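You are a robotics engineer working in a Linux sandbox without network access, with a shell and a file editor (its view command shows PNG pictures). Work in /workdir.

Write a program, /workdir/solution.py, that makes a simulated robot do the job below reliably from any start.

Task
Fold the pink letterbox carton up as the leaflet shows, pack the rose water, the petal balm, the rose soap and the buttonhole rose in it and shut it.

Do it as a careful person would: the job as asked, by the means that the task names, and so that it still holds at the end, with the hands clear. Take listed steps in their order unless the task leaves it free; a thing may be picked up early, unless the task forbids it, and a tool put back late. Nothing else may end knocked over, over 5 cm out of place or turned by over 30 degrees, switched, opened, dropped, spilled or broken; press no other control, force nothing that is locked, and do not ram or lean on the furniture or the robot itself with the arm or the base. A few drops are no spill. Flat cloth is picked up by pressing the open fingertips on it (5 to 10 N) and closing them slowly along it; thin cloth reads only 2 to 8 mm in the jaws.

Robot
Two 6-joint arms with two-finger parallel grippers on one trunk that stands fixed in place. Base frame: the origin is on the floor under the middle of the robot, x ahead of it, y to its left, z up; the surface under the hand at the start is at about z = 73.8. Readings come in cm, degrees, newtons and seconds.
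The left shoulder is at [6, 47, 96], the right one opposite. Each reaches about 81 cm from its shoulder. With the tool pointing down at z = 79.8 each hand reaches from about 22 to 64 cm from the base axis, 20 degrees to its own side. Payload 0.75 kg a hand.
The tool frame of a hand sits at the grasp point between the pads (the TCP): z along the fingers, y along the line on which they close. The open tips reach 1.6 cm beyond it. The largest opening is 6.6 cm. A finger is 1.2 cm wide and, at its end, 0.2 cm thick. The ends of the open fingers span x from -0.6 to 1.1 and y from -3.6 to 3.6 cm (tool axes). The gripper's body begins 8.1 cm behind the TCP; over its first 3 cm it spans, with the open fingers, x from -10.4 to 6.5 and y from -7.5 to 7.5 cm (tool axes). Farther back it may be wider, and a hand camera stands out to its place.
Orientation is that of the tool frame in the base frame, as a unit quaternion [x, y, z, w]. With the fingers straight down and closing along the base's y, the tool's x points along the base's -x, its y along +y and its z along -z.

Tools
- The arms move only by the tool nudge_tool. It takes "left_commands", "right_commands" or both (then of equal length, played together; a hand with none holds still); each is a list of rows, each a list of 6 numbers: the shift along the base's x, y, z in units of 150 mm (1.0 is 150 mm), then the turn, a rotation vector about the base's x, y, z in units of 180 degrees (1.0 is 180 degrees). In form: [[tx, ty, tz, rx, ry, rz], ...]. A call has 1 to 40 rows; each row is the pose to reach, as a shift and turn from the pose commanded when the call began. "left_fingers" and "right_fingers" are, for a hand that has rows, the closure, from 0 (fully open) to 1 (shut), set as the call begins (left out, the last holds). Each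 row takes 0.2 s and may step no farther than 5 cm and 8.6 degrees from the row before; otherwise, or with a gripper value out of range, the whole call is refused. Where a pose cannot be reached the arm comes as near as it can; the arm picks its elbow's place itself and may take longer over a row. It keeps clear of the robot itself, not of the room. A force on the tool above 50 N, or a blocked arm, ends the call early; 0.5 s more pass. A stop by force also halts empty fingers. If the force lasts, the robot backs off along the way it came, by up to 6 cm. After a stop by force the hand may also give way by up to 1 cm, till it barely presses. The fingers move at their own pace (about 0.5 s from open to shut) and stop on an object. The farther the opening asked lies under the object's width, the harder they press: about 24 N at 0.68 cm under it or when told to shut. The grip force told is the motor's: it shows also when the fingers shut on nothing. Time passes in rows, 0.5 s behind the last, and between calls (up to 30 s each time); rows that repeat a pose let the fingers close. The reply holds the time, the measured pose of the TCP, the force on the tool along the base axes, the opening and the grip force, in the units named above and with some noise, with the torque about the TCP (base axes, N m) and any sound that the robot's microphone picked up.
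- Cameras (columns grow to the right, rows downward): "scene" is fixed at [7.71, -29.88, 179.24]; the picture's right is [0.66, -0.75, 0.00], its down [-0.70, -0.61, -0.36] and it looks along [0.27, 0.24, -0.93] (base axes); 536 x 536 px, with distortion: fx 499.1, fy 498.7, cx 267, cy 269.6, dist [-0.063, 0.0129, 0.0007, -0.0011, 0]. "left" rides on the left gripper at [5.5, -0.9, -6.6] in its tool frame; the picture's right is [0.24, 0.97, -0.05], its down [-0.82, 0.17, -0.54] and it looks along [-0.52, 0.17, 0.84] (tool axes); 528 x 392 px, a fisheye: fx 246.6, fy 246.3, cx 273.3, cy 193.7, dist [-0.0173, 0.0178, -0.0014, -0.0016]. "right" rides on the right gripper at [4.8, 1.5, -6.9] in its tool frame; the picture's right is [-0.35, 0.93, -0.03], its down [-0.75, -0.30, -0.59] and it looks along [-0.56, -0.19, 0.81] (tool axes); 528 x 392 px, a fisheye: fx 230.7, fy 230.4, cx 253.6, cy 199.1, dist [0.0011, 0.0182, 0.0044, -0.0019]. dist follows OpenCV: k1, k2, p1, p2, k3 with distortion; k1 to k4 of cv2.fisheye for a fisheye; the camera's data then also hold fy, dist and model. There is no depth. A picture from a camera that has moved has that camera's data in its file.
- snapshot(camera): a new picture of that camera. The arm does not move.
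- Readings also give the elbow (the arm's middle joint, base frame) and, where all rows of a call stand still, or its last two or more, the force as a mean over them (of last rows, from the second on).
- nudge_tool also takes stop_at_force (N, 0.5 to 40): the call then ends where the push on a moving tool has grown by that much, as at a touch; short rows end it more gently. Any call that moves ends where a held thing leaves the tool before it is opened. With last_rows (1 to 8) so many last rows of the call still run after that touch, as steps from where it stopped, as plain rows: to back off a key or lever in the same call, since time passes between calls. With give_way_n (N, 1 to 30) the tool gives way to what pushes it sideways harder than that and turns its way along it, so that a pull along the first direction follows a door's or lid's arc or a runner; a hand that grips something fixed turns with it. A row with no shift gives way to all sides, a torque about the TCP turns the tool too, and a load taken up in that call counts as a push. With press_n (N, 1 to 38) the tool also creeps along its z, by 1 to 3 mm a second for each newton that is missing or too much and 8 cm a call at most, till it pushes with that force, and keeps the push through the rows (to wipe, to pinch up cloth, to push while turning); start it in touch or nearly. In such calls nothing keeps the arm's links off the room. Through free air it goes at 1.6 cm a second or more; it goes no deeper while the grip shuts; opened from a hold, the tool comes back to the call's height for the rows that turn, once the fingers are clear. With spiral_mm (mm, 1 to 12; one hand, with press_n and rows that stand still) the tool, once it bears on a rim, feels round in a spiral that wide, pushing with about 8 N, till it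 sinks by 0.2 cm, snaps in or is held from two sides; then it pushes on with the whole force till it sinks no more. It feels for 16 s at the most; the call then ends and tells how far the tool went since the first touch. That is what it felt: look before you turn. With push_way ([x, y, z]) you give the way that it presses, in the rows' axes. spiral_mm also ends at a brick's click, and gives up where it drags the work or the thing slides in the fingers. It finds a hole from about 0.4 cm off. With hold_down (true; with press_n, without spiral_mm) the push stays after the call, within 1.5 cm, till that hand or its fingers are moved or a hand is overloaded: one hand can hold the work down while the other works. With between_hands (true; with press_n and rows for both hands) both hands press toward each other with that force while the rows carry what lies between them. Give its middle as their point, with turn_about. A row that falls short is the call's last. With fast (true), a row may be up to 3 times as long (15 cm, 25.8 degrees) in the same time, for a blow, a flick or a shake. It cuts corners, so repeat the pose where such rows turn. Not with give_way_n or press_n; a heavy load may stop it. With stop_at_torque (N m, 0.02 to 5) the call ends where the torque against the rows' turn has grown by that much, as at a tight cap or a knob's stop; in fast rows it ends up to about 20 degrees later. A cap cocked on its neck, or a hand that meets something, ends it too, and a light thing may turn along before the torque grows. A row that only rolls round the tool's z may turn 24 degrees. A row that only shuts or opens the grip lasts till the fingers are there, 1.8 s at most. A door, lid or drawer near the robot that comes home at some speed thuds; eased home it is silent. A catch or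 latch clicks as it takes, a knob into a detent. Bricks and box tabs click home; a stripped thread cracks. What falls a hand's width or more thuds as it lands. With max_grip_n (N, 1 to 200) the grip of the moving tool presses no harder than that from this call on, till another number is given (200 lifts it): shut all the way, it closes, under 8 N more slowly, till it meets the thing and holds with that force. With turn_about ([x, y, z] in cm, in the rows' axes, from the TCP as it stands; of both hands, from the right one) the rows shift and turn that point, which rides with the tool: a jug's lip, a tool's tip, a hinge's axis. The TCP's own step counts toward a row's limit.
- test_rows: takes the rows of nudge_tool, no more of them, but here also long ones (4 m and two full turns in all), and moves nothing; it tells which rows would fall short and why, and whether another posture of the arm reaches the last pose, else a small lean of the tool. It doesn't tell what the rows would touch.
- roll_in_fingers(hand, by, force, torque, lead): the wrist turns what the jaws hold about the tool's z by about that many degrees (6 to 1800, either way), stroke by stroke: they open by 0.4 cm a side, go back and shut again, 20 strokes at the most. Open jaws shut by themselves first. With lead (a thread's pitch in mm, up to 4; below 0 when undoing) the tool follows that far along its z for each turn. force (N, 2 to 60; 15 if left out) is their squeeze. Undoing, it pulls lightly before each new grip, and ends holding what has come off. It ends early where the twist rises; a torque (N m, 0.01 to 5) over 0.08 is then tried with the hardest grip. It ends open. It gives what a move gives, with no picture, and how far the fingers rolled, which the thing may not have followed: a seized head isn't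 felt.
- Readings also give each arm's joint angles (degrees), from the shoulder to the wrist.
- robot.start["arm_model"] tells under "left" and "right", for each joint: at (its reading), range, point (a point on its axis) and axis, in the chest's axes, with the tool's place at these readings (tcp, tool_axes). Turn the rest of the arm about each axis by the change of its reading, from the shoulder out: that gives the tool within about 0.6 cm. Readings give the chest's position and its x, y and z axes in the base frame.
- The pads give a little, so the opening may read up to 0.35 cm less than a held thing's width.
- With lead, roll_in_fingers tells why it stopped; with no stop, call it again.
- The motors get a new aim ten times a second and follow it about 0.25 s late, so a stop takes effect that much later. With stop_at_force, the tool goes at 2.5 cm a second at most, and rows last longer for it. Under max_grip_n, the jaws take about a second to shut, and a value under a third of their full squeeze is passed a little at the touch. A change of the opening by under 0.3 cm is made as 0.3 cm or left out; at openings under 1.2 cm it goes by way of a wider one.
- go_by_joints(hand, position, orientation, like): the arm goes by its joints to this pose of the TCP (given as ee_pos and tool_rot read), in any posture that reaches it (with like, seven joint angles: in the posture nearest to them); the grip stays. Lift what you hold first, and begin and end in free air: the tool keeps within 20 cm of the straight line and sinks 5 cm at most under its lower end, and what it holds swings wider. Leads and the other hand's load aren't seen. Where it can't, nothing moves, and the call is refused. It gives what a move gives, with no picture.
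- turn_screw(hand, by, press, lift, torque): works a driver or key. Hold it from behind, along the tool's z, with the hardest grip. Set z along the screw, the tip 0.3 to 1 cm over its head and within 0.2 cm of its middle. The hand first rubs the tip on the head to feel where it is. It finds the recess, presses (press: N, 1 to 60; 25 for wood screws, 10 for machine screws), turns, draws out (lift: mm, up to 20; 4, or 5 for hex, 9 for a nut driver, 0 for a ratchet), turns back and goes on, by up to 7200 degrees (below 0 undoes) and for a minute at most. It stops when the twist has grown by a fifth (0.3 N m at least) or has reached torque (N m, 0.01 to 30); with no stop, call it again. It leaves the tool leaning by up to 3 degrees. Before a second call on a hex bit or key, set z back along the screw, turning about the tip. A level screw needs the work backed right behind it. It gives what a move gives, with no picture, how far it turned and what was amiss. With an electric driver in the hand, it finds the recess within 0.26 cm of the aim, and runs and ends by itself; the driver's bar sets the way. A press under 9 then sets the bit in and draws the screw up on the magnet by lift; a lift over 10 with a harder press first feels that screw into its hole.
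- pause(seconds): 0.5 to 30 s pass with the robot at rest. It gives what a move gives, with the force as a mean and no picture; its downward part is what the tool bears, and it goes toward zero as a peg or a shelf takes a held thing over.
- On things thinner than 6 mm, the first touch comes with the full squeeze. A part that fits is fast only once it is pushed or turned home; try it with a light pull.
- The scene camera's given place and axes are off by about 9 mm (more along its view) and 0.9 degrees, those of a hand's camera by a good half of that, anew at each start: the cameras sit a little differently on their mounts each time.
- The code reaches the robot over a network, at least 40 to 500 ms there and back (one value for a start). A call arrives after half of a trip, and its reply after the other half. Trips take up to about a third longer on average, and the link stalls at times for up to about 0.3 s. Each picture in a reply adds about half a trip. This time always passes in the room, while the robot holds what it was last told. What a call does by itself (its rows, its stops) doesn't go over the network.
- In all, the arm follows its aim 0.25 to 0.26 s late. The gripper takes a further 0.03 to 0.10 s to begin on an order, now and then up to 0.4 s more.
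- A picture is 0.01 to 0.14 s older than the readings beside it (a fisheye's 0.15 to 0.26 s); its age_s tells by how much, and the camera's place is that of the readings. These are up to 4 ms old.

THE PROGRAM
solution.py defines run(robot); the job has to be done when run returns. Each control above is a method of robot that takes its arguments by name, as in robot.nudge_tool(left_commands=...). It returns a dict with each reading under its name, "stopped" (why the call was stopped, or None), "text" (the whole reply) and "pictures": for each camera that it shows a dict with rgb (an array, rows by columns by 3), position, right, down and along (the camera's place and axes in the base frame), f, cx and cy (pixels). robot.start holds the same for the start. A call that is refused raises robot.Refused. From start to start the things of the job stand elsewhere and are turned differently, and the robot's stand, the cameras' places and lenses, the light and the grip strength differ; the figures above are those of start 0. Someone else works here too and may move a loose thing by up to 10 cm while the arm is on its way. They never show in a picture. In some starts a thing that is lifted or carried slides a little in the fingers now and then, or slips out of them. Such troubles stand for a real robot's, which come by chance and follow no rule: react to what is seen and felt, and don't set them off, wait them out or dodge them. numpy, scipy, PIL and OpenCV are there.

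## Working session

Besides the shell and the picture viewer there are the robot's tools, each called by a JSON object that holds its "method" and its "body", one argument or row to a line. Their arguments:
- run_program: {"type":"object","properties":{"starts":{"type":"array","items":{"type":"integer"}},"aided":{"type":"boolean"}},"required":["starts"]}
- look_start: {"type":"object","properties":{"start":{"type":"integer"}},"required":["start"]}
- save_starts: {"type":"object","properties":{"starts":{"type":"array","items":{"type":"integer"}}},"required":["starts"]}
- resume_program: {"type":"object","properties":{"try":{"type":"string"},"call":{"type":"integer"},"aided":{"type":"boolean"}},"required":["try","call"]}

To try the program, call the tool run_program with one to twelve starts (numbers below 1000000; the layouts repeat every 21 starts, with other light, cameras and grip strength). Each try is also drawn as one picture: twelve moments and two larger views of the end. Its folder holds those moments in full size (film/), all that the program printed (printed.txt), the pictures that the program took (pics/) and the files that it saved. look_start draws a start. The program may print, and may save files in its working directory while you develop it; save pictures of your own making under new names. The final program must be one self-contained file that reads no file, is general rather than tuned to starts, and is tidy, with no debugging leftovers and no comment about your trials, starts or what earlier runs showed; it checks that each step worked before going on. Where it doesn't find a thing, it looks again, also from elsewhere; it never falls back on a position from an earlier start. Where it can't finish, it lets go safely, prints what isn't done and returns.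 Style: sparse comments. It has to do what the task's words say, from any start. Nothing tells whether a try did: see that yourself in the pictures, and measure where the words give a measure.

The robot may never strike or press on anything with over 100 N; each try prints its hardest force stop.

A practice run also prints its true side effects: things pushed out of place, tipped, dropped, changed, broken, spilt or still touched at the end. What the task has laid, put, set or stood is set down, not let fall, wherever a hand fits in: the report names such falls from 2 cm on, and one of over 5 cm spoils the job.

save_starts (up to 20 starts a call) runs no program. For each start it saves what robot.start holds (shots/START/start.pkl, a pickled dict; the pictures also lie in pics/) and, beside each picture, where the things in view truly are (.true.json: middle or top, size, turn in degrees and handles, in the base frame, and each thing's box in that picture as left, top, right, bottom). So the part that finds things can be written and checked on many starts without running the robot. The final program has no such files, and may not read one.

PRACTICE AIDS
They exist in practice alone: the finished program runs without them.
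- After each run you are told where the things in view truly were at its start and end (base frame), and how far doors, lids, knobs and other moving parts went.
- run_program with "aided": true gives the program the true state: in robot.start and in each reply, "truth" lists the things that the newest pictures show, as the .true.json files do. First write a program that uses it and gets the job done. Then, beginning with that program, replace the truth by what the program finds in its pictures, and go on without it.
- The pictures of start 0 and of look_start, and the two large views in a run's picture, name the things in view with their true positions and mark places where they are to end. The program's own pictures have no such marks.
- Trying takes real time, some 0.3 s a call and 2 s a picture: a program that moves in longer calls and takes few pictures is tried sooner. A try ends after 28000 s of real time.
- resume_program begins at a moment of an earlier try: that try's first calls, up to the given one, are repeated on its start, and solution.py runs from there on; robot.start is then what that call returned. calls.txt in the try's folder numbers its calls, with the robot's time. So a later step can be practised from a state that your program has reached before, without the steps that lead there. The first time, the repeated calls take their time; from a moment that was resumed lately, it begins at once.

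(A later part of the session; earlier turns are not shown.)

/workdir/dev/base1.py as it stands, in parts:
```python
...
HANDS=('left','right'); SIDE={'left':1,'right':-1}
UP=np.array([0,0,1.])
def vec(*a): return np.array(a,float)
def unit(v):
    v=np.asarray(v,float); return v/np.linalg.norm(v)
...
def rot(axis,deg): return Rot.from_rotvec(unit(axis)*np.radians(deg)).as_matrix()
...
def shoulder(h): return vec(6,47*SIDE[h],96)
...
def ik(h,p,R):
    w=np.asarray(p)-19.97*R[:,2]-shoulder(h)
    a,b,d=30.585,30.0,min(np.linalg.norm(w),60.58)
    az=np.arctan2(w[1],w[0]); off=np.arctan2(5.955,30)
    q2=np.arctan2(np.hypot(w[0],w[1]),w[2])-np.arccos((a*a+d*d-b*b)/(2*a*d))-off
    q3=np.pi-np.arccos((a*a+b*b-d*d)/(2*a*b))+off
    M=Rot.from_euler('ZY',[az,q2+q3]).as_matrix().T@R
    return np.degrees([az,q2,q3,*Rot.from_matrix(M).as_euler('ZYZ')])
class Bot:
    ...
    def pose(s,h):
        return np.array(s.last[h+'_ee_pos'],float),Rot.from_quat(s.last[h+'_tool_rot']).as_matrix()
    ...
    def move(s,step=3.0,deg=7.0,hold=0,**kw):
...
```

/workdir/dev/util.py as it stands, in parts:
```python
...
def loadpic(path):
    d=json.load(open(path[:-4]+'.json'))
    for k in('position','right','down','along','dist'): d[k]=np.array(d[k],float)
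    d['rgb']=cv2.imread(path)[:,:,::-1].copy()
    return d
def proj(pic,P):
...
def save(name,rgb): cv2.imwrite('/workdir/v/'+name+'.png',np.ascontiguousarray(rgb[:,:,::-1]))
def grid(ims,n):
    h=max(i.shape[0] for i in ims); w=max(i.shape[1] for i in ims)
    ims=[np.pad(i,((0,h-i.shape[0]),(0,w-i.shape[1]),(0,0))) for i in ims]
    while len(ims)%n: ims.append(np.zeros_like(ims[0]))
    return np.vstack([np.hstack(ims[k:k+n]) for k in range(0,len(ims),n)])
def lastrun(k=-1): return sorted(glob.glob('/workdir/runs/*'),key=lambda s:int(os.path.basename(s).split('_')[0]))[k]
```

View /workdir/v/a.png

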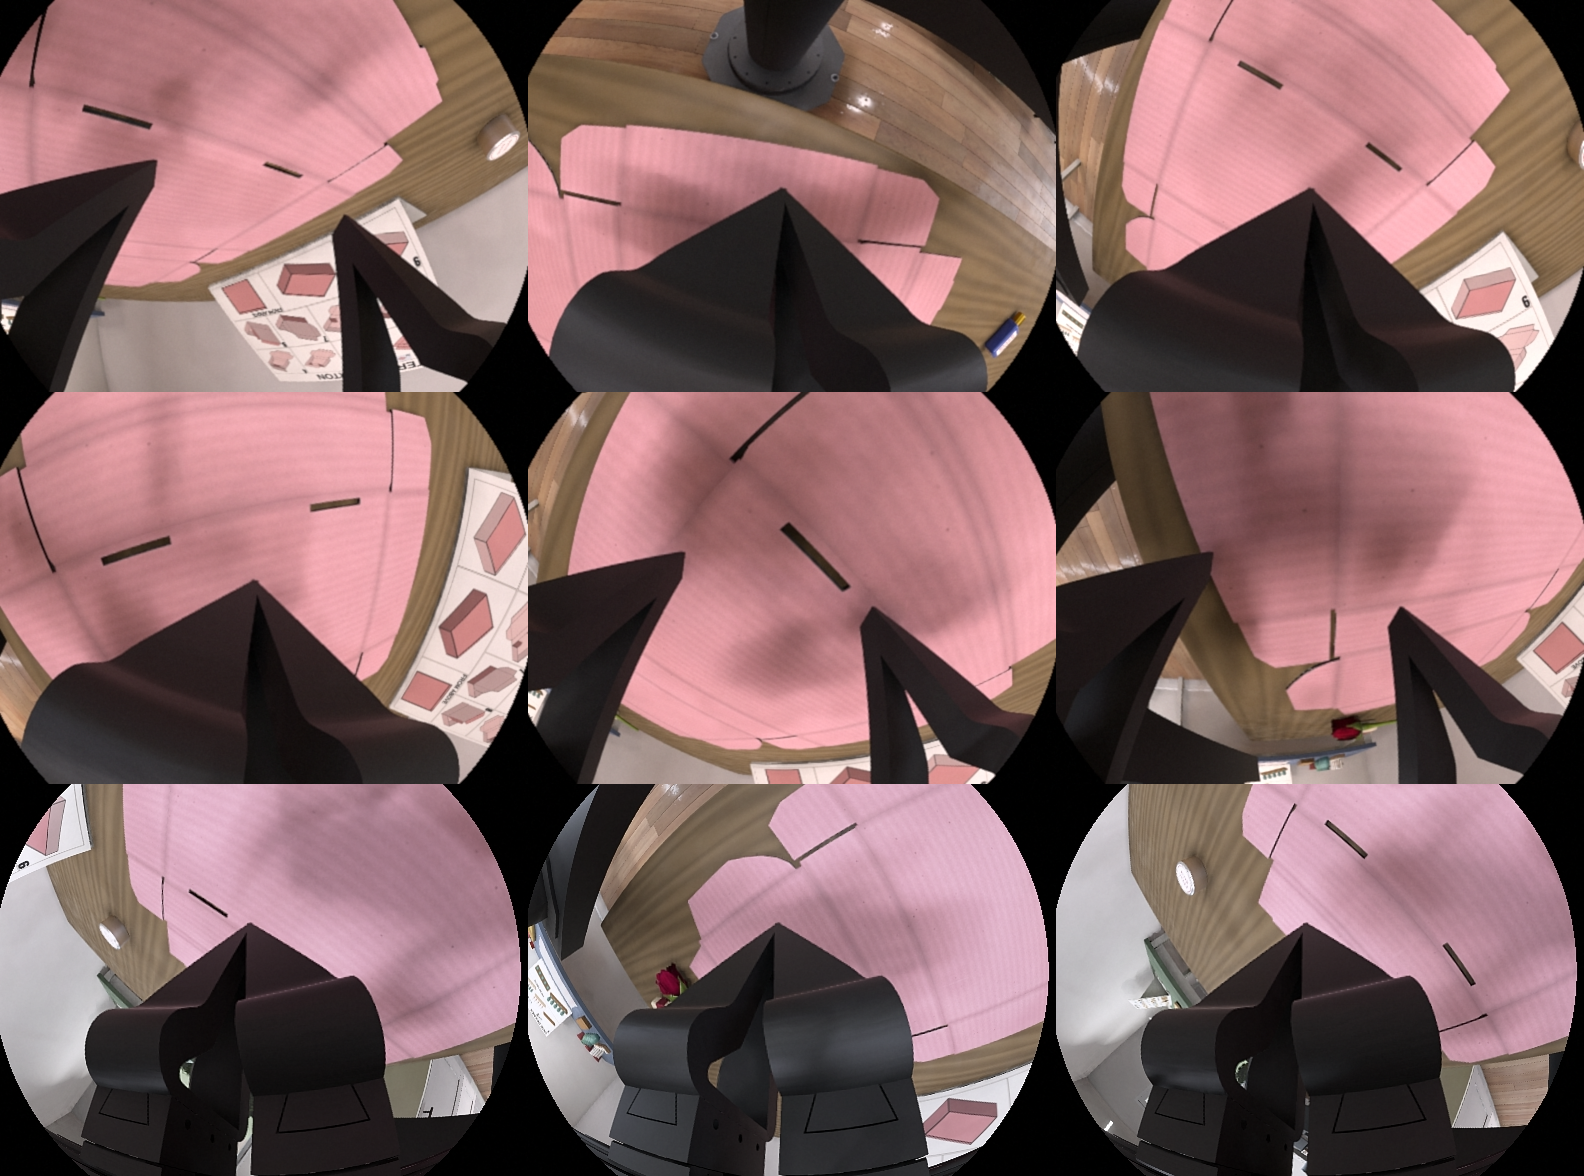

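```bash
cd /workdir && cat > dev/model1.py <<'EOF'
HALF = 0.14
def mirrored(half):
    return half + [(-x, y) for x, y in half[::-1]]

def blank_panels():
    """name: (parent, point on the crease, crease axis, outline), as the blank lies flat."""
    P = {'base': (None, (0, 0), (1, 0), mirrored([(10.15, -8.15), (10.15, 8.15)])),
         'front': ('base', (0, -8.15), (-1, 0), mirrored([(10.2, -13.5), (10.2, -8.15)])),
         'top': ('front', (0, -13.5), (-1, 0), mirrored([(9.9, -14.2), (9.9, -13.5)])),
         'inner': ('top', (0, -14.2), (-1, 0), mirrored([(3.9, -19.3), (4.1, -19.6), (7.1, -19.6), (7.3, -19.3), (9.55, -19.3), (9.9, -14.2)])),
         'back': ('base', (0, 8.15), (1, 0), mirrored([(10.2, 8.15), (10.2, 13.45)])),
         'lid': ('back', (0, 13.45), (1, 0), mirrored([(9.7, 13.45), (9.7, 28.7)])),
         'flap': ('lid', (0, 28.7), (1, 0), mirrored([(9.2, 28.7), (8.0, 33.2)]))}
    for s, n in ((1, '+'), (-1, '-')):
        def side(outline):
            return [(s * x, y) for x, y in outline][::s]
        P['side' + n] = ('base', (s * 10.15, 0), (0, -s), side([(10.15, -7.8), (15.45, -7.8), (15.45, 7.8), (10.15, 7.8)]))
        P['fear' + n] = ('side' + n, (0, -7.8), (-1, 0), side([(10.5, -7.8), (10.5, -13.8), (14.25, -13.8), (15.15, -11.85), (15.15, -7.8)]))
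        P['bear' + n] = ('side' + n, (0, 7.8), (1, 0), side([(15.3, 7.8), (15.3, 11.85), (14.3, 13.8), (10.5, 13.8), (10.5, 7.8)]))
        P['wing' + n] = ('lid', (s * 9.7, 0), (0, -s), side([(9.7, 13.95), (11.0, 14.6), (12.6, 16.2), (14.2, 18.9), (14.2, 26.3), (9.7, 28.0)]))
    return P
PANELS = blank_panels()
NAMES = list(PANELS)

def panel_poses(angles):
    poses = {}
    for name, (parent, at, axis, _) in PANELS.items():
        if parent is None:
            poses[name] = (np.eye(3), vec(0, 0, HALF))
            continue
        R0, t0 = poses[parent]
        R, o = rot(vec(*axis, 0), angles.get(name, 0.0)), vec(*at, 0)
        poses[name] = (R0 @ R, R0 @ (o - R @ o) + t0)
    return poses

def edge_samples(step=0.5):
    outlines = {n: np.array(p[3], np.float32) for n, p in PANELS.items()}
    loops = [(n, o) for n, o in outlines.items()]
    loops += [('base', np.array([(c - 1.8, -7.8), (c - 1.8, -7.35), (c + 1.8, -7.35), (c + 1.8, -7.8)])) for c in (5.6, -5.6)]
    rows = []; eid=0
    for k, (name, o) in enumerate(loops):
        for a, b in zip(o, np.roll(o, -1, 0)):
            n = max(1, int(np.linalg.norm(b - a) / step)); eid+=1
            out = unit([b[1] - a[1], a[0] - b[0]])
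            for t in (np.arange(n) + 0.5) / n:
                p = a + (b - a) * t
                q = tuple(float(v) for v in p + 0.03 * out)
                crease = k < len(outlines) and any(cv2.pointPolygonTest(w, q, False) > 0 for w in outlines.values())
                rows.append([NAMES.index(name), *p, 0, *out, 0, crease, eid])
    return np.array(rows)
EOF
cat > dev/fit1.py <<'EOF'
import sys; sys.path.insert(0,'/workdir/dev')
from util import *
from base1 import *
exec(open('/workdir/dev/model1.py').read())
E=edge_samples(); E=E[E[:,7]==0]
def moved(pic,x,about):
    R=Rot.from_rotvec(np.radians(x[3:6])).as_matrix(); q=dict(pic)
    q['position']=R@(pic['position']-about)+about+x[:3]
    for k in('right','down','along'): q[k]=R@pic[k]
    return q
def fit(pic,c,yaw,about,x0=None,sig=(1.5,4),ranges=(30,30,20,12,8,5,3,3),dbg=None):
    f=pic['rgb'].astype(np.float32); g=cv2.GaussianBlur(f[...,2]*0.7+f[...,0]*0.3,(0,0),0.7)
    dark=cv2.morphologyEx((cv2.blur(f,(3,3))[...,0]<62).astype(np.uint8),cv2.MORPH_OPEN,np.ones((11,11)))
    dark=cv2.dilate(dark,np.ones((9,9)))
    Rz=rot(UP,yaw); P=E[:,1:4]@Rz.T+c+UP*HALF; N=E[:,4:7]@Rz.T; Tn=np.cross(UP,N)
    x=np.zeros(6) if x0 is None else x0.copy()
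    for rg in ranges:
        q=moved(pic,x,about)
        facing=((q['position']-P)*N).sum(1)>0
        Q=P+UP*HALF*np.where(facing,FACE,1)[:,None]
        uv=proj(q,Q); t=proj(q,Q+0.05*Tn)-uv; n=np.c_[t[:,1],-t[:,0]]; n/=np.linalg.norm(n,axis=1)[:,None]
        o=((proj(q,Q+0.05*N)-uv)*n).sum(1)/0.05; n*=np.sign(o)[:,None]
        s=np.arange(-rg-1,rg+1.01,0.5); U=(uv[:,None]+s[None,:,None]*n[:,None]).astype(np.float32)
        prof=cv2.remap(g,U[...,0],U[...,1],cv2.INTER_LINEAR); bad=cv2.remap(dark,U[...,0],U[...,1],cv2.INTER_NEAREST,borderValue=1)>0
        d=prof[:,:-4]-prof[:,4:]; d[bad[:,:-4]|bad[:,4:]]=0; s=s[2:-2]
        k=(d*np.exp(-0.5*(s/rg)**2)).argmax(1).clip(1,len(s)-2); i=np.arange(len(k))
        a,b,cc=d[i,k-1],d[i,k],d[i,k+1]
        off=s[k]+0.5*np.clip(0.5*(a-cc)/np.minimum(a-2*b+cc,-1e-3),-1,1)
        ok=(b>14)&((Q-q['position'])@q['along']>0.25*np.linalg.norm(Q-q['position'],axis=1))
        tgt=uv+n*off[:,None]
        res=lambda x:((proj(moved(pic,x,about),Q[ok])-tgt[ok])*n[ok]).sum(1)
        W0=np.diag(1/np.repeat(sig,3)**2)
        for it in range(4):
            r=res(x); J=np.stack([(res(x+1e-3*e)-r)/1e-3 for e in np.eye(6)],1)
            sc=max(0.6,rg/5); w=1/(1+(r/sc)**2)/sc**2
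            H=J.T@(J*w[:,None])+W0
            x=x-np.linalg.solve(H,J.T@(w*r)+W0@x)
    r=res(x)
    if dbg is not None:
        im=pic['rgb'].copy()
        for p,k in zip(proj(moved(pic,x,about),Q),ok): cv2.circle(im,(int(round(p[0])),int(round(p[1]))),1,(0,255,0) if k else (255,255,0),-1)
        dbg.append(im)
    return x,np.linalg.inv(H),r,ok,np.abs(o),facing
FACE=-1
if __name__=='__main__':
    D=pickle.load(open(sys.argv[1],'rb')); T=D['T']['carton']
    c=vec(*T['centre'][:2],T['foot_top_z'][0]); dbg=[]; out=[]
    for d in D['data']:
        x,C,r,ok,o,facing=fit(d['pic'],c,T['yaw'],d['pose'][0],dbg=dbg)
        print(d['h'][0],x,'tool',d['pose'][1].T@x[3:],'sd',np.sqrt(np.diag(C)).max().round(2),ok.sum(),np.median(abs(r)).round(2),(abs(r)<1.5).mean().round(2))
        out.append((x,C,r,ok,o,facing))
    pickle.dump(out,open(sys.argv[1][:-4]+'_fit.pkl','wb'))
    save('a',grid([dbg[i] for i in [0,3,7,11,25,29]],3))
EOF
time python3 dev/fit1.py runs/004_start14/cal.pkl
```

```text
l [ 0.79 -1.53 -0.86  2.94 -1.75 -2.31] tool [-1.34  0.89  3.8 ] sd 0.06 239 0.26 0.85
l [-0.43 -1.36 -1.32  3.13 -0.7  -3.32] tool [-0.21  3.13  3.39] sd 0.05 291 0.25 0.84
l [ 0.38 -0.16 -1.95  3.68 -0.58 -1.9 ] tool [-3.27 -1.94  1.75] sd 0.09 244 0.41 0.93
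l [ 0.48  0.22 -1.92  3.6  -2.42 -2.19] tool [-4.26 -2.16  0.89] sd 0.2 157 0.29 0.94
l [ 1.02 -0.82 -1.08  2.86 -1.38 -2.8 ] tool [-1.67  0.03  3.89] sd 0.04 327 0.28 0.91
l [ 0.52 -1.5  -0.79  2.86 -2.34 -1.96] tool [-1.53  0.92  3.78] sd 0.06 294 0.26 0.9
l [ 0.77 -0.85 -1.11  2.96 -2.9  -1.72] tool [-3.39  1.42  2.57] sd 0.04 351 0.21 0.91
l [ 0.21 -0.77 -1.49  4.03 -1.21 -1.94] tool [-2.17  3.53  2.07] sd 0.09 254 0.35 0.94
l [ 0.07 -0.54 -1.26  4.13 -1.8  -2.48] tool [-3.5   2.85  2.46] sd 0.11 169 0.39 0.86
l [ 1.31  0.09 -0.61  3.   -1.29 -1.02] tool [-1.42 -2.26  2.14] sd 0.17 142 0.3 1.0
l [-0.87 -0.96 -1.5   3.63 -1.69 -1.78] tool [0.81 3.46 2.57] sd 0.11 183 0.21 0.86
l [ 0.3  -0.85 -1.37  2.85 -2.01 -2.15] tool [-1.01  2.45  3.12] sd 0.07 180 0.34 0.78
l [ 0.76 -1.   -1.09  3.41 -1.42 -1.93] tool [-2.27 -0.02  3.49] sd 0.14 170 0.33 0.81
l [ 1.34 -0.39 -0.84  2.39 -2.22 -2.19] tool [-0.6  -1.89  3.39] sd 0.04 231 0.2 0.87
l [ 0.76  0.1  -1.75  3.49 -1.02 -2.01] tool [-3.04 -1.98  2.02] sd 0.07 260 0.48 0.9
l [ 0.41 -0.5  -1.37  3.79 -1.61 -2.1 ] tool [-2.73  3.21  1.88] sd 0.18 201 0.28 0.92
l [-0.23 -1.77 -1.24  3.2  -1.52 -2.33] tool [0.23 1.91 3.78] sd 0.15 154 0.14 0.92
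l [ 0.09 -0.97 -1.41  3.43 -1.01 -2.94] tool [-2.    2.67  3.2 ] sd 0.05 205 0.15 0.86
l [ 0.75 -0.57 -1.51  2.84 -1.96 -2.24] tool [-2.28 -1.02  3.26] sd 0.04 324 0.22 0.94
l [-1.13  1.29 -2.11  1.8  -4.12 -4.8 ] tool [-1.65  1.71  6.14] sd 0.2 139 0.65 0.83
l [ 1.04 -0.21 -1.41  2.82 -2.33 -1.66] tool [-2.18 -2.31  2.46] sd 0.04 305 0.3 0.86
l [-0.5  -1.08 -1.51  3.04 -2.27 -2.37] tool [-0.43  2.91  3.38] sd 0.05 193 0.28 0.88
r [-1.07  0.46  0.78  1.34 -1.81  2.09] tool [-2.29 -0.2  -2.04] sd 0.08 280 0.26 0.9
r [-1.45  0.77  0.48  1.05 -0.24  2.6 ] tool [-2.01  0.66 -1.85] sd 0.05 294 0.32 0.89
r [-1.22  0.27  0.64  0.95 -1.13  2.42] tool [-2.04 -0.71 -1.84] sd 0.12 176 0.29 0.82
r [-0.33  0.04  1.03  1.08 -1.81  1.92] tool [ 1.87 -0.85 -1.97] sd 0.18 115 0.25 0.83
r [-0.36  0.03  0.78  1.7  -0.97  2.29] tool [ 0.24 -2.02 -2.22] sd 0.11 204 0.19 0.92
r [-0.91  0.17  0.9   0.84 -0.71  2.13] tool [-0.46 -1.71 -1.62] sd 0.2 176 0.24 0.83
r [-0.33 -0.34  0.51  0.26 -2.79  0.58] tool [-0.82 -1.9  -1.99] sd 0.06 284 0.24 0.89
r [-0.51  0.72  0.57  2.37 -0.73  1.98] tool [-2.12 -0.46 -2.32] sd 0.15 144 0.25 0.93
r [-0.67  0.3   0.76  1.03 -0.25  2.74] tool [-0.2  -2.11 -2.03] sd 0.2 179 0.22 0.85
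r [-0.48  0.16  0.79  1.53 -1.42  1.8 ] tool [ 0.27 -2.07 -1.8 ] sd 0.07 246 0.24 0.83
r [-1.31  0.17  0.65  1.14 -0.59  2.8 ] tool [-1.87 -1.28 -2.09] sd 0.07 246 0.35 0.87
r [-1.09  0.63  0.79  1.88 -1.18  2.3 ] tool [-2.51 -0.08 -1.99] sd 0.06 286 0.31 0.94
r [-0.25 -0.66  0.74  0.2  -2.61  0.97] tool [ 1.61 -1.28 -1.88] sd 0.12 225 0.27 0.86
r [-0.49  0.17  0.84  1.58 -0.82  2.38] tool [ 0.7  -2.03 -2.05] sd 0.08 214 0.23 0.93
r [-0.03  0.59  0.69  1.88 -0.49  2.15] tool [ 2.04 -0.6  -1.97] sd 0.11 205 0.31 0.91
r [-0.55  0.18  1.01  1.17 -1.67  2.  ] tool [ 2.1  -0.77 -1.78] sd 0.14 138 0.38 0.83
r [-1.11  0.67  0.61  1.57 -0.55  2.35] tool [-2.1  -0.51 -1.9 ] sd 0.04 275 0.26 0.92
r [-1.24  0.23  0.63  0.95 -0.32  2.9 ] tool [-2.01 -1.11 -2.03] sd 0.07 239 0.3 0.87
r [ 0.34 -0.22  0.66  1.02 -2.61  0.9 ] tool [ 1.92  0.51 -2.17] sd 0.1 195 0.26 0.83
r [-0.41  0.27  0.81  1.9  -1.72  1.22] tool [-1.97 -0.59 -1.95] sd 0.09 274 0.22 0.95
r [-1.12  0.24  0.89  1.38 -2.12  1.7 ] tool [-2.25 -0.48 -2.  ] sd 0.06 336 0.21 0.94
r [-0.79  0.32  0.71  0.98 -1.12  2.16] tool [-0.   -1.97 -1.73] sd 0.1 218 0.25 0.85
real	0m1.607s
user	0m1.550s
sys	0m0.170s
```

View /workdir/v/a.png

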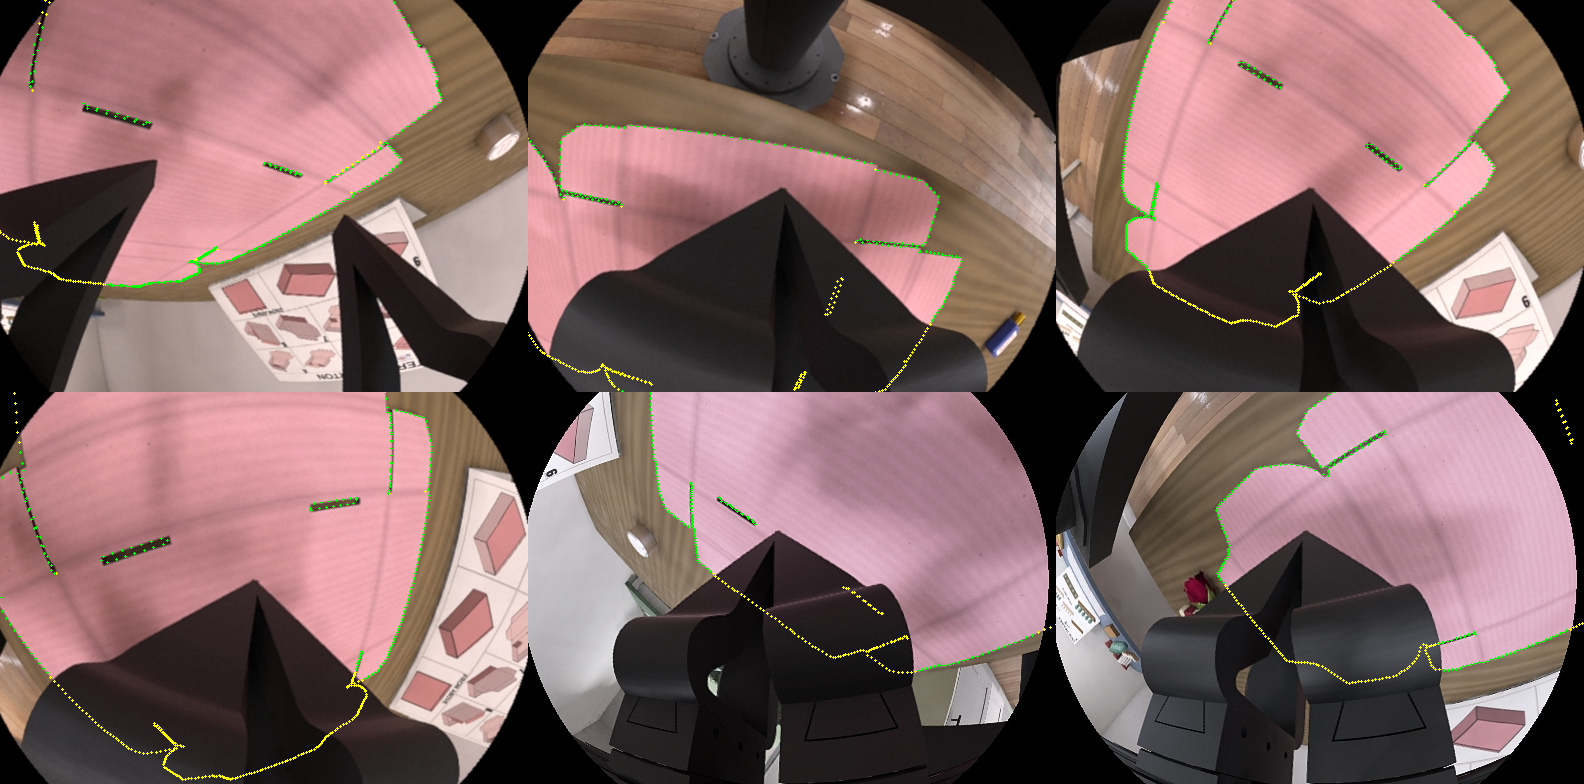

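```bash
cd /workdir && cat > dev/kincal.py <<'EOF'
import sys; sys.path.insert(0,'/workdir/dev')
from util import *
from base1 import *
from scipy.optimize import least_squares
def fk(h,q):
    q=np.radians(q)
    R1=Rot.from_euler('ZY',q[:2]).as_matrix(); R2=Rot.from_euler('ZY',[q[0],q[1]+q[2]]).as_matrix()
    R=R2@Rot.from_euler('ZYZ',q[3:]).as_matrix()
    return shoulder(h)+R1@vec(5.955,0,30)+30*R2[:,2]+19.97*R[:,2],R
D=pickle.load(open(sys.argv[1],'rb'))['data']; F=pickle.load(open(sys.argv[1][:-4]+'_fit.pkl','rb'))
for h in HANDS:
  S=[(d,f) for d,f in zip(D,F) if d['h']==h]
  for mode in range(4):
    def pred(x,d):
        p,R=d['pose']; q=ik(h,p,R); dq=x[:6].copy()
        if mode>=2: dq+=x[12:18]*(q-ik(h,*d['cmd']))
        p2,R2=fk(h,q+dq)
        if mode>=1: p2=p2+R2@x[6:9]; R2=R2@Rot.from_rotvec(np.radians(x[9:12])).as_matrix()
        if mode>=3: p2=p2+x[18:21]
        return np.r_[p2-p,np.degrees(Rot.from_matrix(R2@R.T).as_rotvec())]
    def res(x): return np.r_[np.concatenate([(pred(x,d)-f[0])/np.repeat([.1,.3],3) for d,f in S]),x/3]
    s=least_squares(res,np.zeros(21),loss='soft_l1')
    e=np.array([pred(s.x,d)-f[0] for d,f in S])
    print(h,mode,s.x,'\n   mad',np.median(abs(e),0)*1.48)
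    if mode==1: print(e.T)
EOF
python3 dev/kincal.py runs/004_start14/cal.pkl
```

```text
left 0 [-1.08  3.35 -3.72  3.95  2.   -0.74  0.    0.    0.    0.    0.    0.    0.    0.    0.    0.    0.    0.    0.    0.    0.  ] 
   mad [0.62 0.56 0.31 0.37 0.44 0.22]
left 1 [-0.98  0.96 -1.2   3.81  1.56 -0.29 -0.78 -0.2   1.18 -0.24  0.51 -0.29  0.    0.    0.    0.    0.    0.    0.    0.    0.  ] 
   mad [0.06 0.12 0.08 0.23 0.14 0.16]
[[-0.04 -0.02 -0.01  0.    0.02  0.04 -0.04 -0.09 -0.05  0.05  0.06 -0.14  0.03 -0.05 -0.05 -0.08 -0.15 -0.03 -0.01  0.67 -0.02 -0.03]
 [-0.04 -0.02  0.21  0.07 -0.14 -0.14 -0.08  0.1  -0.23  0.18  0.08 -0.01  0.14 -0.04  0.09  0.05  0.14  0.02 -0.04 -2.3   0.08  0.05]
 [ 0.    0.02 -0.12 -0.    0.15  0.11  0.04 -0.02 -0.39 -0.17 -0.14  0.04 -0.06  0.05 -0.03 -0.04 -0.06 -0.06  0.11  0.64  0.03  0.05]
 [ 0.06 -0.18 -0.15 -0.22 -0.08 -0.04 -0.08 -0.06 -0.76  0.21 -0.2   0.3  -0.01 -0.15 -0.08 -0.08  0.02 -0.14 -0.18  0.84 -0.17 -0.18]
 [-0.2  -0.08  0.16  0.67  0.05 -0.08  0.02 -0.26 -0.32 -0.14 -0.06 -0.43  0.32  0.02  0.09 -0.28 -0.06 -0.07  0.06  1.63  0.1  -0.07]
 [ 0.03 -0.18 -0.22  0.04  0.02  0.15  0.03  0.02  0.29  0.14 -0.45  0.15 -0.03  0.11 -0.04 -0.12  0.05 -0.12 -0.06  2.37  0.02 -0.11]]
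left 2 [-1.07  0.86 -1.07  3.83  1.43 -0.35 -0.8  -0.11  1.23 -0.54  0.63 -0.35  0.31  0.02 -0.02  0.26  0.14  0.27  0.    0.    0.  ] 
   mad [0.06 0.1  0.1  0.2  0.13 0.13]
left 3 [-1.25  0.3  -0.42  3.84  1.45 -0.43 -0.78 -0.16  1.15 -0.41  0.51 -0.43  0.17  0.04  0.03  0.13  0.08  0.13  0.36 -0.13 -0.22] 
   mad [0.05 0.04 0.06 0.13 0.15 0.11]
right 0 [ 0.5  -1.98  2.27  0.2  -2.29 -1.62  0.    0.    0.    0.    0.    0.    0.    0.    0.    0.    0.    0.    0.    0.    0.  ] 
   mad [0.4  0.41 0.2  0.09 0.36 0.18]
right 1 [ 0.59 -0.69  1.06  0.09 -2.33 -0.73  0.49 -0.11 -0.68  0.03 -0.02 -0.73  0.    0.    0.    0.    0.    0.    0.    0.    0.  ] 
   mad [0.1  0.15 0.05 0.12 0.29 0.18]
[[ 0.1   0.1  -0.12  0.06 -0.04 -0.03 -0.    0.08 -0.02  0.02  0.04  0.01 -0.06  0.06  0.19  0.14  0.07 -0.04  0.11 -0.07  0.1   0.08]
 [ 0.01 -0.05  0.15  0.02  0.07 -0.1  -0.05  0.17  0.1  -0.23  0.05 -0.1   0.21 -0.11 -0.06  0.04 -0.02  0.19  0.16  0.2  -0.1   0.03]
 [ 0.    0.    0.01  0.04  0.04 -0.17  0.1   0.04 -0.01 -0.02 -0.02  0.01 -0.04 -0.01  0.02  0.12  0.05 -0.07 -0.02  0.05 -0.09  0.09]
 [-0.08  0.03  0.1   0.17 -0.04  0.32 -0.44 -0.5   0.05  0.    0.01 -0.38  0.05 -0.01 -0.09 -0.   -0.06  0.   -0.09 -0.41 -0.11  0.27]
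 [ 0.43  0.24  0.16  0.27 -0.06 -0.08  0.34 -0.19 -0.2   0.17  0.18  0.35  0.24  0.08 -0.03  0.36  0.16  0.01  0.41 -0.01  0.48  0.26]
 [-0.    0.27  0.18  0.11 -0.21  0.53 -0.03 -0.13  0.14  0.21 -0.01 -0.01  0.06 -0.01  0.1   0.33  0.15  0.04 -0.23  0.01  0.07  0.44]]
right 2 [ 0.59 -0.68  1.05  0.1  -2.31 -0.73  0.48 -0.1  -0.69 -0.03 -0.08 -0.73 -0.04 -0.01  0.01 -0.1  -0.01 -0.13  0.    0.    0.  ] 
   mad [0.1  0.14 0.05 0.12 0.28 0.15]
right 3 [ 0.06  0.   -0.18  0.06 -2.04 -0.99  0.43 -0.19 -0.72 -0.01  0.11 -0.99  0.03 -0.    0.03  0.08  0.07  0.04 -0.73 -0.06 -0.05] 
   mad [0.05 0.06 0.04 0.1  0.16 0.16]
```

```bash
cd /workdir && cat >> dev/base1.py <<'EOF'
def fk(h,q):
    q=np.radians(q)
    R1=Rot.from_euler('ZY',q[:2]).as_matrix(); R2=Rot.from_euler('ZY',[q[0],q[1]+q[2]]).as_matrix()
    R=R2@Rot.from_euler('ZYZ',q[3:]).as_matrix()
    return shoulder(h)+R1@vec(5.955,0,30)+30*R2[:,2]+19.97*R[:,2],R
EOF
cat dev/base1.py > solution.py; cat >> solution.py <<'EOF'
def run(robot):
    b=Bot(robot); rng=np.random.default_rng(1)
    q0={'left':vec(-35,35,80,0,45,0),'right':vec(35,25,95,20,35,-90)}
    L=[]
    def go(d,tag,**kw):
        b.move(**{h:fk(h,q0[h]+d) for h in HANDS},**kw)
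        L.append((tag,d.copy(),{h:(ik(h,*b.pose(h))-q0[h],b.last[h+'_ft_force'],b.last[h+'_moment']) for h in HANDS},b.last['time_s']))
    go(np.zeros(6),'i',hold=2)
    for j in range(6):
        for a in [1,2,3,4,4,4,3.5,3,2.5,2,1.5,1,.5,0,-1,-2,-1.5,-1,-.5,0]:
            d=np.zeros(6); d[j]=a; go(d,j)
    d=np.zeros(6)
    for k in range(40):
        d=0.7*d+rng.normal(0,1,6)*rng.choice([0.7,2,3]); d[1]=min(d[1],4); go(d,'r',step=rng.choice([0.5,3]))
    pickle.dump(L,open('fr.pkl','wb'))
EOF
```

```text
(no output)
```

{"method": "run_program", "body": {
  "starts": [14]
}}

```text
start 14: the program ran to its end; ended at 158 s after 161 calls; force stops 0; side effects: none; picture: runs/005_start14/film.png
truly, at the start (base frame, cm): pink letterbox carton middle [42.5, 0.4, 74.3], turned -178.0 degrees; rose water middle [43.6, 39.8, 75.5], turned 146.0 degrees; pink letterbox carton inside top [42.5, 0.3, 74.5], turned -178.0 degrees; petal balm middle [62.7, 25.8, 75.4], turned -16.0 degrees; rose soap middle [39.6, -45.1, 75.3], turned 66.0 degrees; buttonhole rose middle [39.2, -37.1, 76.2], turned 78.0 degrees; pink letterbox carton right front ear middle [29.3, 10.7, 74.3], turned to -0.0 degrees (shut 90.0, open 0.0); pink letterbox carton front wall middle [42.1, 11.2, 74.3], turned to -0.0 degrees (shut 90.0, open 0.0); pink letterbox carton wall top middle [42.0, 14.2, 74.3], turned to -0.0 degrees (shut 90.0, open 0.0); pink letterbox carton right side middle [29.7, 0.0, 74.3], turned to 0.0 degrees (shut 90.0, open 0.0); pink letterbox carton inner wall middle [41.9, 17.2, 74.3], turned to -0.0 degrees (shut 90.0, open 0.0); pink letterbox carton right back ear middle [30.1, -10.8, 74.3], turned to 0.0 degrees (shut 90.0, open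 0.0); pink letterbox carton right lid wing middle [31.5, -21.4, 74.3], turned to 0.0 degrees (shut 90.0, open 0.0); pink letterbox carton back wall middle [42.9, -10.4, 74.3], turned to -0.0 degrees (shut 90.0, open 0.0); pink letterbox carton lid middle [43.2, -20.7, 74.3], turned to 0.0 degrees (shut 90.0, open 0.0); pink letterbox carton left front ear middle [54.9, 11.6, 74.3], turned to -0.0 degrees (shut 90.0, open 0.0)
truly, at the end (base frame, cm): pink letterbox carton middle [42.5, 0.4, 74.3], turned -178.0 degrees; rose water middle [43.6, 39.8, 75.5], turned 146.0 degrees; pink letterbox carton inside top [42.5, 0.3, 74.5], turned -178.0 degrees; petal balm middle [62.7, 25.8, 75.4], turned -16.0 degrees; rose soap middle [39.6, -45.1, 75.3], turned 66.0 degrees; buttonhole rose middle [39.2, -37.1, 76.2], turned 78.0 degrees; pink letterbox carton wall top middle [42.0, 14.2, 74.3], turned to -0.0 degrees (shut 90.0, open 0.0); pink letterbox carton inner wall middle [41.9, 17.2, 74.3], turned to -0.0 degrees (shut 90.0, open 0.0); pink letterbox carton front wall middle [42.1, 11.2, 74.3], turned to -0.0 degrees (shut 90.0, open 0.0); pink letterbox carton left front ear middle [54.9, 11.6, 74.3], turned to -0.0 degrees (shut 90.0, open 0.0); pink letterbox carton lid middle [43.2, -20.7, 74.3], turned to 0.0 degrees (shut 90.0, open 0.0); pink letterbox carton back wall middle [42.9, -10.4, 74.3], turned to -0.0 degrees (shut 90.0, open 0.0); pink letterbox carton left lid wing middle [55.0, -20.6, 74.3], turned to 0.0 degrees (shut 90.0, open 0.0); pink letterbox carton lid flap middle [43.6, -30.5, 74.3], turned to 0.0 degrees (shut 90.0, open 0.0); pink letterbox carton left back ear middle [55.6, -9.9, 74.3], turned to 0.0 degrees (shut 90.0, open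 0.0); pink letterbox carton right lid wing middle [31.5, -21.4, 74.3], turned to 0.0 degrees (shut 90.0, open 0.0)
truly, parts that move: pink letterbox carton right front ear turns from 90 (shut) to 0 (open) degrees: -0 at the start, -0 to -0 on the way, -0 at the end; pink letterbox carton front wall turns from 90 (shut) to 0 (open) degrees: -0 at the start, -0 to -0 on the way, -0 at the end; pink letterbox carton wall top turns from 90 (shut) to 0 (open) degrees: -0 at the start, -0 to -0 on the way, -0 at the end; pink letterbox carton right side turns from 90 (shut) to 0 (open) degrees: 0 at the start, 0 to 0 on the way, 0 at the end; pink letterbox carton inner wall turns from 90 (shut) to 0 (open) degrees: -0 at the start, -0 to -0 on the way, -0 at the end; pink letterbox carton right back ear turns from 90 (shut) to 0 (open) degrees: 0 at the start, 0 to 0 on the way, 0 at the end; pink letterbox carton right lid wing turns from 90 (shut) to 0 (open) degrees: 0 at the start, 0 to 0 on the way, 0 at the end; pink letterbox carton back wall turns from 90 (shut) to 0 (open) degrees: -0 at the start, -0 to -0 on the way, -0 at the end
```

```bash
cd /workdir && python3 - <<'EOF'
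import sys; sys.path.insert(0,'/workdir/dev')
from util import *
L=pickle.load(open(lastrun()+'/fr.pkl','rb'))
np.set_printoptions(precision=1,linewidth=200)
print(L[0])
for j in range(6):
    S=[l for l in L if l[0]==j]
    if j==0: print('cmd',np.array([l[1][j] for l in S]), np.diff([l[3] for l in S]))
    for h in ['left','right']:
        Q=np.array([l[2][h][0] for l in S])
        print(j,h[0],Q[:,j],'others',np.ptp(Q,axis=0))
    if j in(0,1): print('  F',np.array([l[2]['left'][1][2 if j else 1] for l in S]))
EOF
```

```text
('i', array([0., 0., 0., 0., 0., 0.]), {'left': (array([ 0.3, -1. ,  0.3, -1.7,  0.6,  1.7]), [1.0, -1.2, 3.8], [0.2, 0.2, -0.02]), 'right': (array([-0.2, -0.2, -0.2,  0.3,  2.7, -0.3]), [-7.7, -5.0, 0.1], [-0.14, 0.12, 0.11])}, 4.4)
cmd [ 1.   2.   3.   4.   4.   4.   3.5  3.   2.5  2.   1.5  1.   0.5  0.  -1.  -2.  -1.5 -1.  -0.5  0. ] [0.8 0.9 0.7 0.8 0.8 0.9 0.7 0.8 0.8 0.8 0.9 0.8 0.7 0.8 0.9 0.7 0.8 0.8 0.8]
0 l [ 1.3  2.3  3.3  4.4  4.5  4.5  4.3  3.5  3.1  2.7  2.3  1.6  1.1  0.8 -0.2 -1.4 -1.2 -0.7 -0.2  0.4] others [5.9 0.2 0.5 0.6 0.6 0.9]
0 r [ 0.5  1.4  2.3  3.4  3.4  3.4  3.2  2.6  2.3  1.7  1.3  0.8  0.1 -0.3 -1.2 -2.2 -2.2 -1.6 -1.  -0.6] others [5.6 0.2 0.4 0.9 0.7 1.1]
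  F [-1.3  1.5 -0.9 -1.7 -1.2 -0.4 -0.5  0.8  2.4  1.6  0.   4.1 -1.3  2.3  4.6  3.6 -2.2  2.8 -0.2  3.3]
1 l [-0.1  0.9  1.7  2.7  2.7  2.7  2.8  2.7  2.7  2.7  2.7  2.5  2.1  1.7  0.6 -0.3 -0.3 -0.3 -0.3 -0.3] others [0.1 3.1 0.4 0.5 0.6 0.5]
1 r [0.6 1.7 2.6 3.7 3.8 3.8 3.8 3.7 3.7 3.8 3.7 3.2 2.7 2.2 1.2 0.1 0.1 0.1 0.1 0.2] others [0.1 3.6 0.2 0.6 0.6 0.7]
  F [ 1.9  1.   3.2  2.9  3.3  2.8  0.8  0.3 -0.9 -2.5 -3.8 -4.7 -4.7 -3.8 -4.8 -5.6 -0.9 -2.7 -2.1  0.2]
2 l [ 1.5  2.8  3.6  4.4  4.4  4.4  4.4  4.4  3.9  3.5  2.9  2.3  1.8  1.1  0.1 -1.1 -1.  -0.5  0.2  0.4] others [0.1 0.1 5.5 0.6 0.4 0.6]
2 r [-0.   1.   2.1  3.3  3.3  3.3  3.3  2.7  2.6  1.6  1.5  0.5  0.4 -0.  -1.3 -2.3 -2.3 -2.2 -1.6 -1.2] others [0.1 0.1 5.7 0.5 0.7 0.5]
3 l [-0.8 -0.4  0.7  1.7  1.7  1.7  2.   1.3  1.   0.3 -0.3 -0.7 -1.1 -1.7 -2.5 -3.7 -3.1 -2.9 -2.1 -1.7] others [0.1 0.1 0.3 5.7 0.4 0.7]
3 r [ 1.8  2.9  3.6  4.5  4.8  4.8  4.8  4.   3.2  2.8  2.2  2.2  1.5  1.3  0.3 -1.1 -0.5 -0.   0.1  0.4] others [0.1 0.1 0.3 5.9 0.3 0.7]
4 l [ 0.8  2.5  3.1  3.9  3.9  3.9  4.1  3.6  2.9  2.6  2.2  1.7  1.3  0.9 -0.1 -1.5 -1.5 -1.5 -0.6 -0.2] others [0.1 0.1 0.3 0.7 5.6 0.6]
4 r [3.2 4.4 5.  6.  6.  6.  6.1 5.6 4.9 5.  4.4 4.1 3.6 3.1 2.  0.9 0.9 1.1 1.7 2.1] others [0.1 0.1 0.3 0.7 5.3 0.6]
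5 l [ 2.8  3.9  4.4  6.   5.8  5.8  5.4  5.   5.2  4.1  3.7  2.8  2.5  2.4  0.9 -0.2  0.3  0.7  1.3  1.6] others [0.1 0.1 0.2 0.6 0.4 6.1]
5 r [-0.3  0.9  1.4  2.3  2.4  2.4  2.2  2.2  1.6  1.3  0.6  0.3 -0.2 -0.7 -1.7 -2.9 -2.3 -2.3 -2.1 -0.8] others [0.1 0.1 0.2 0.7 0.5 5.3]
```

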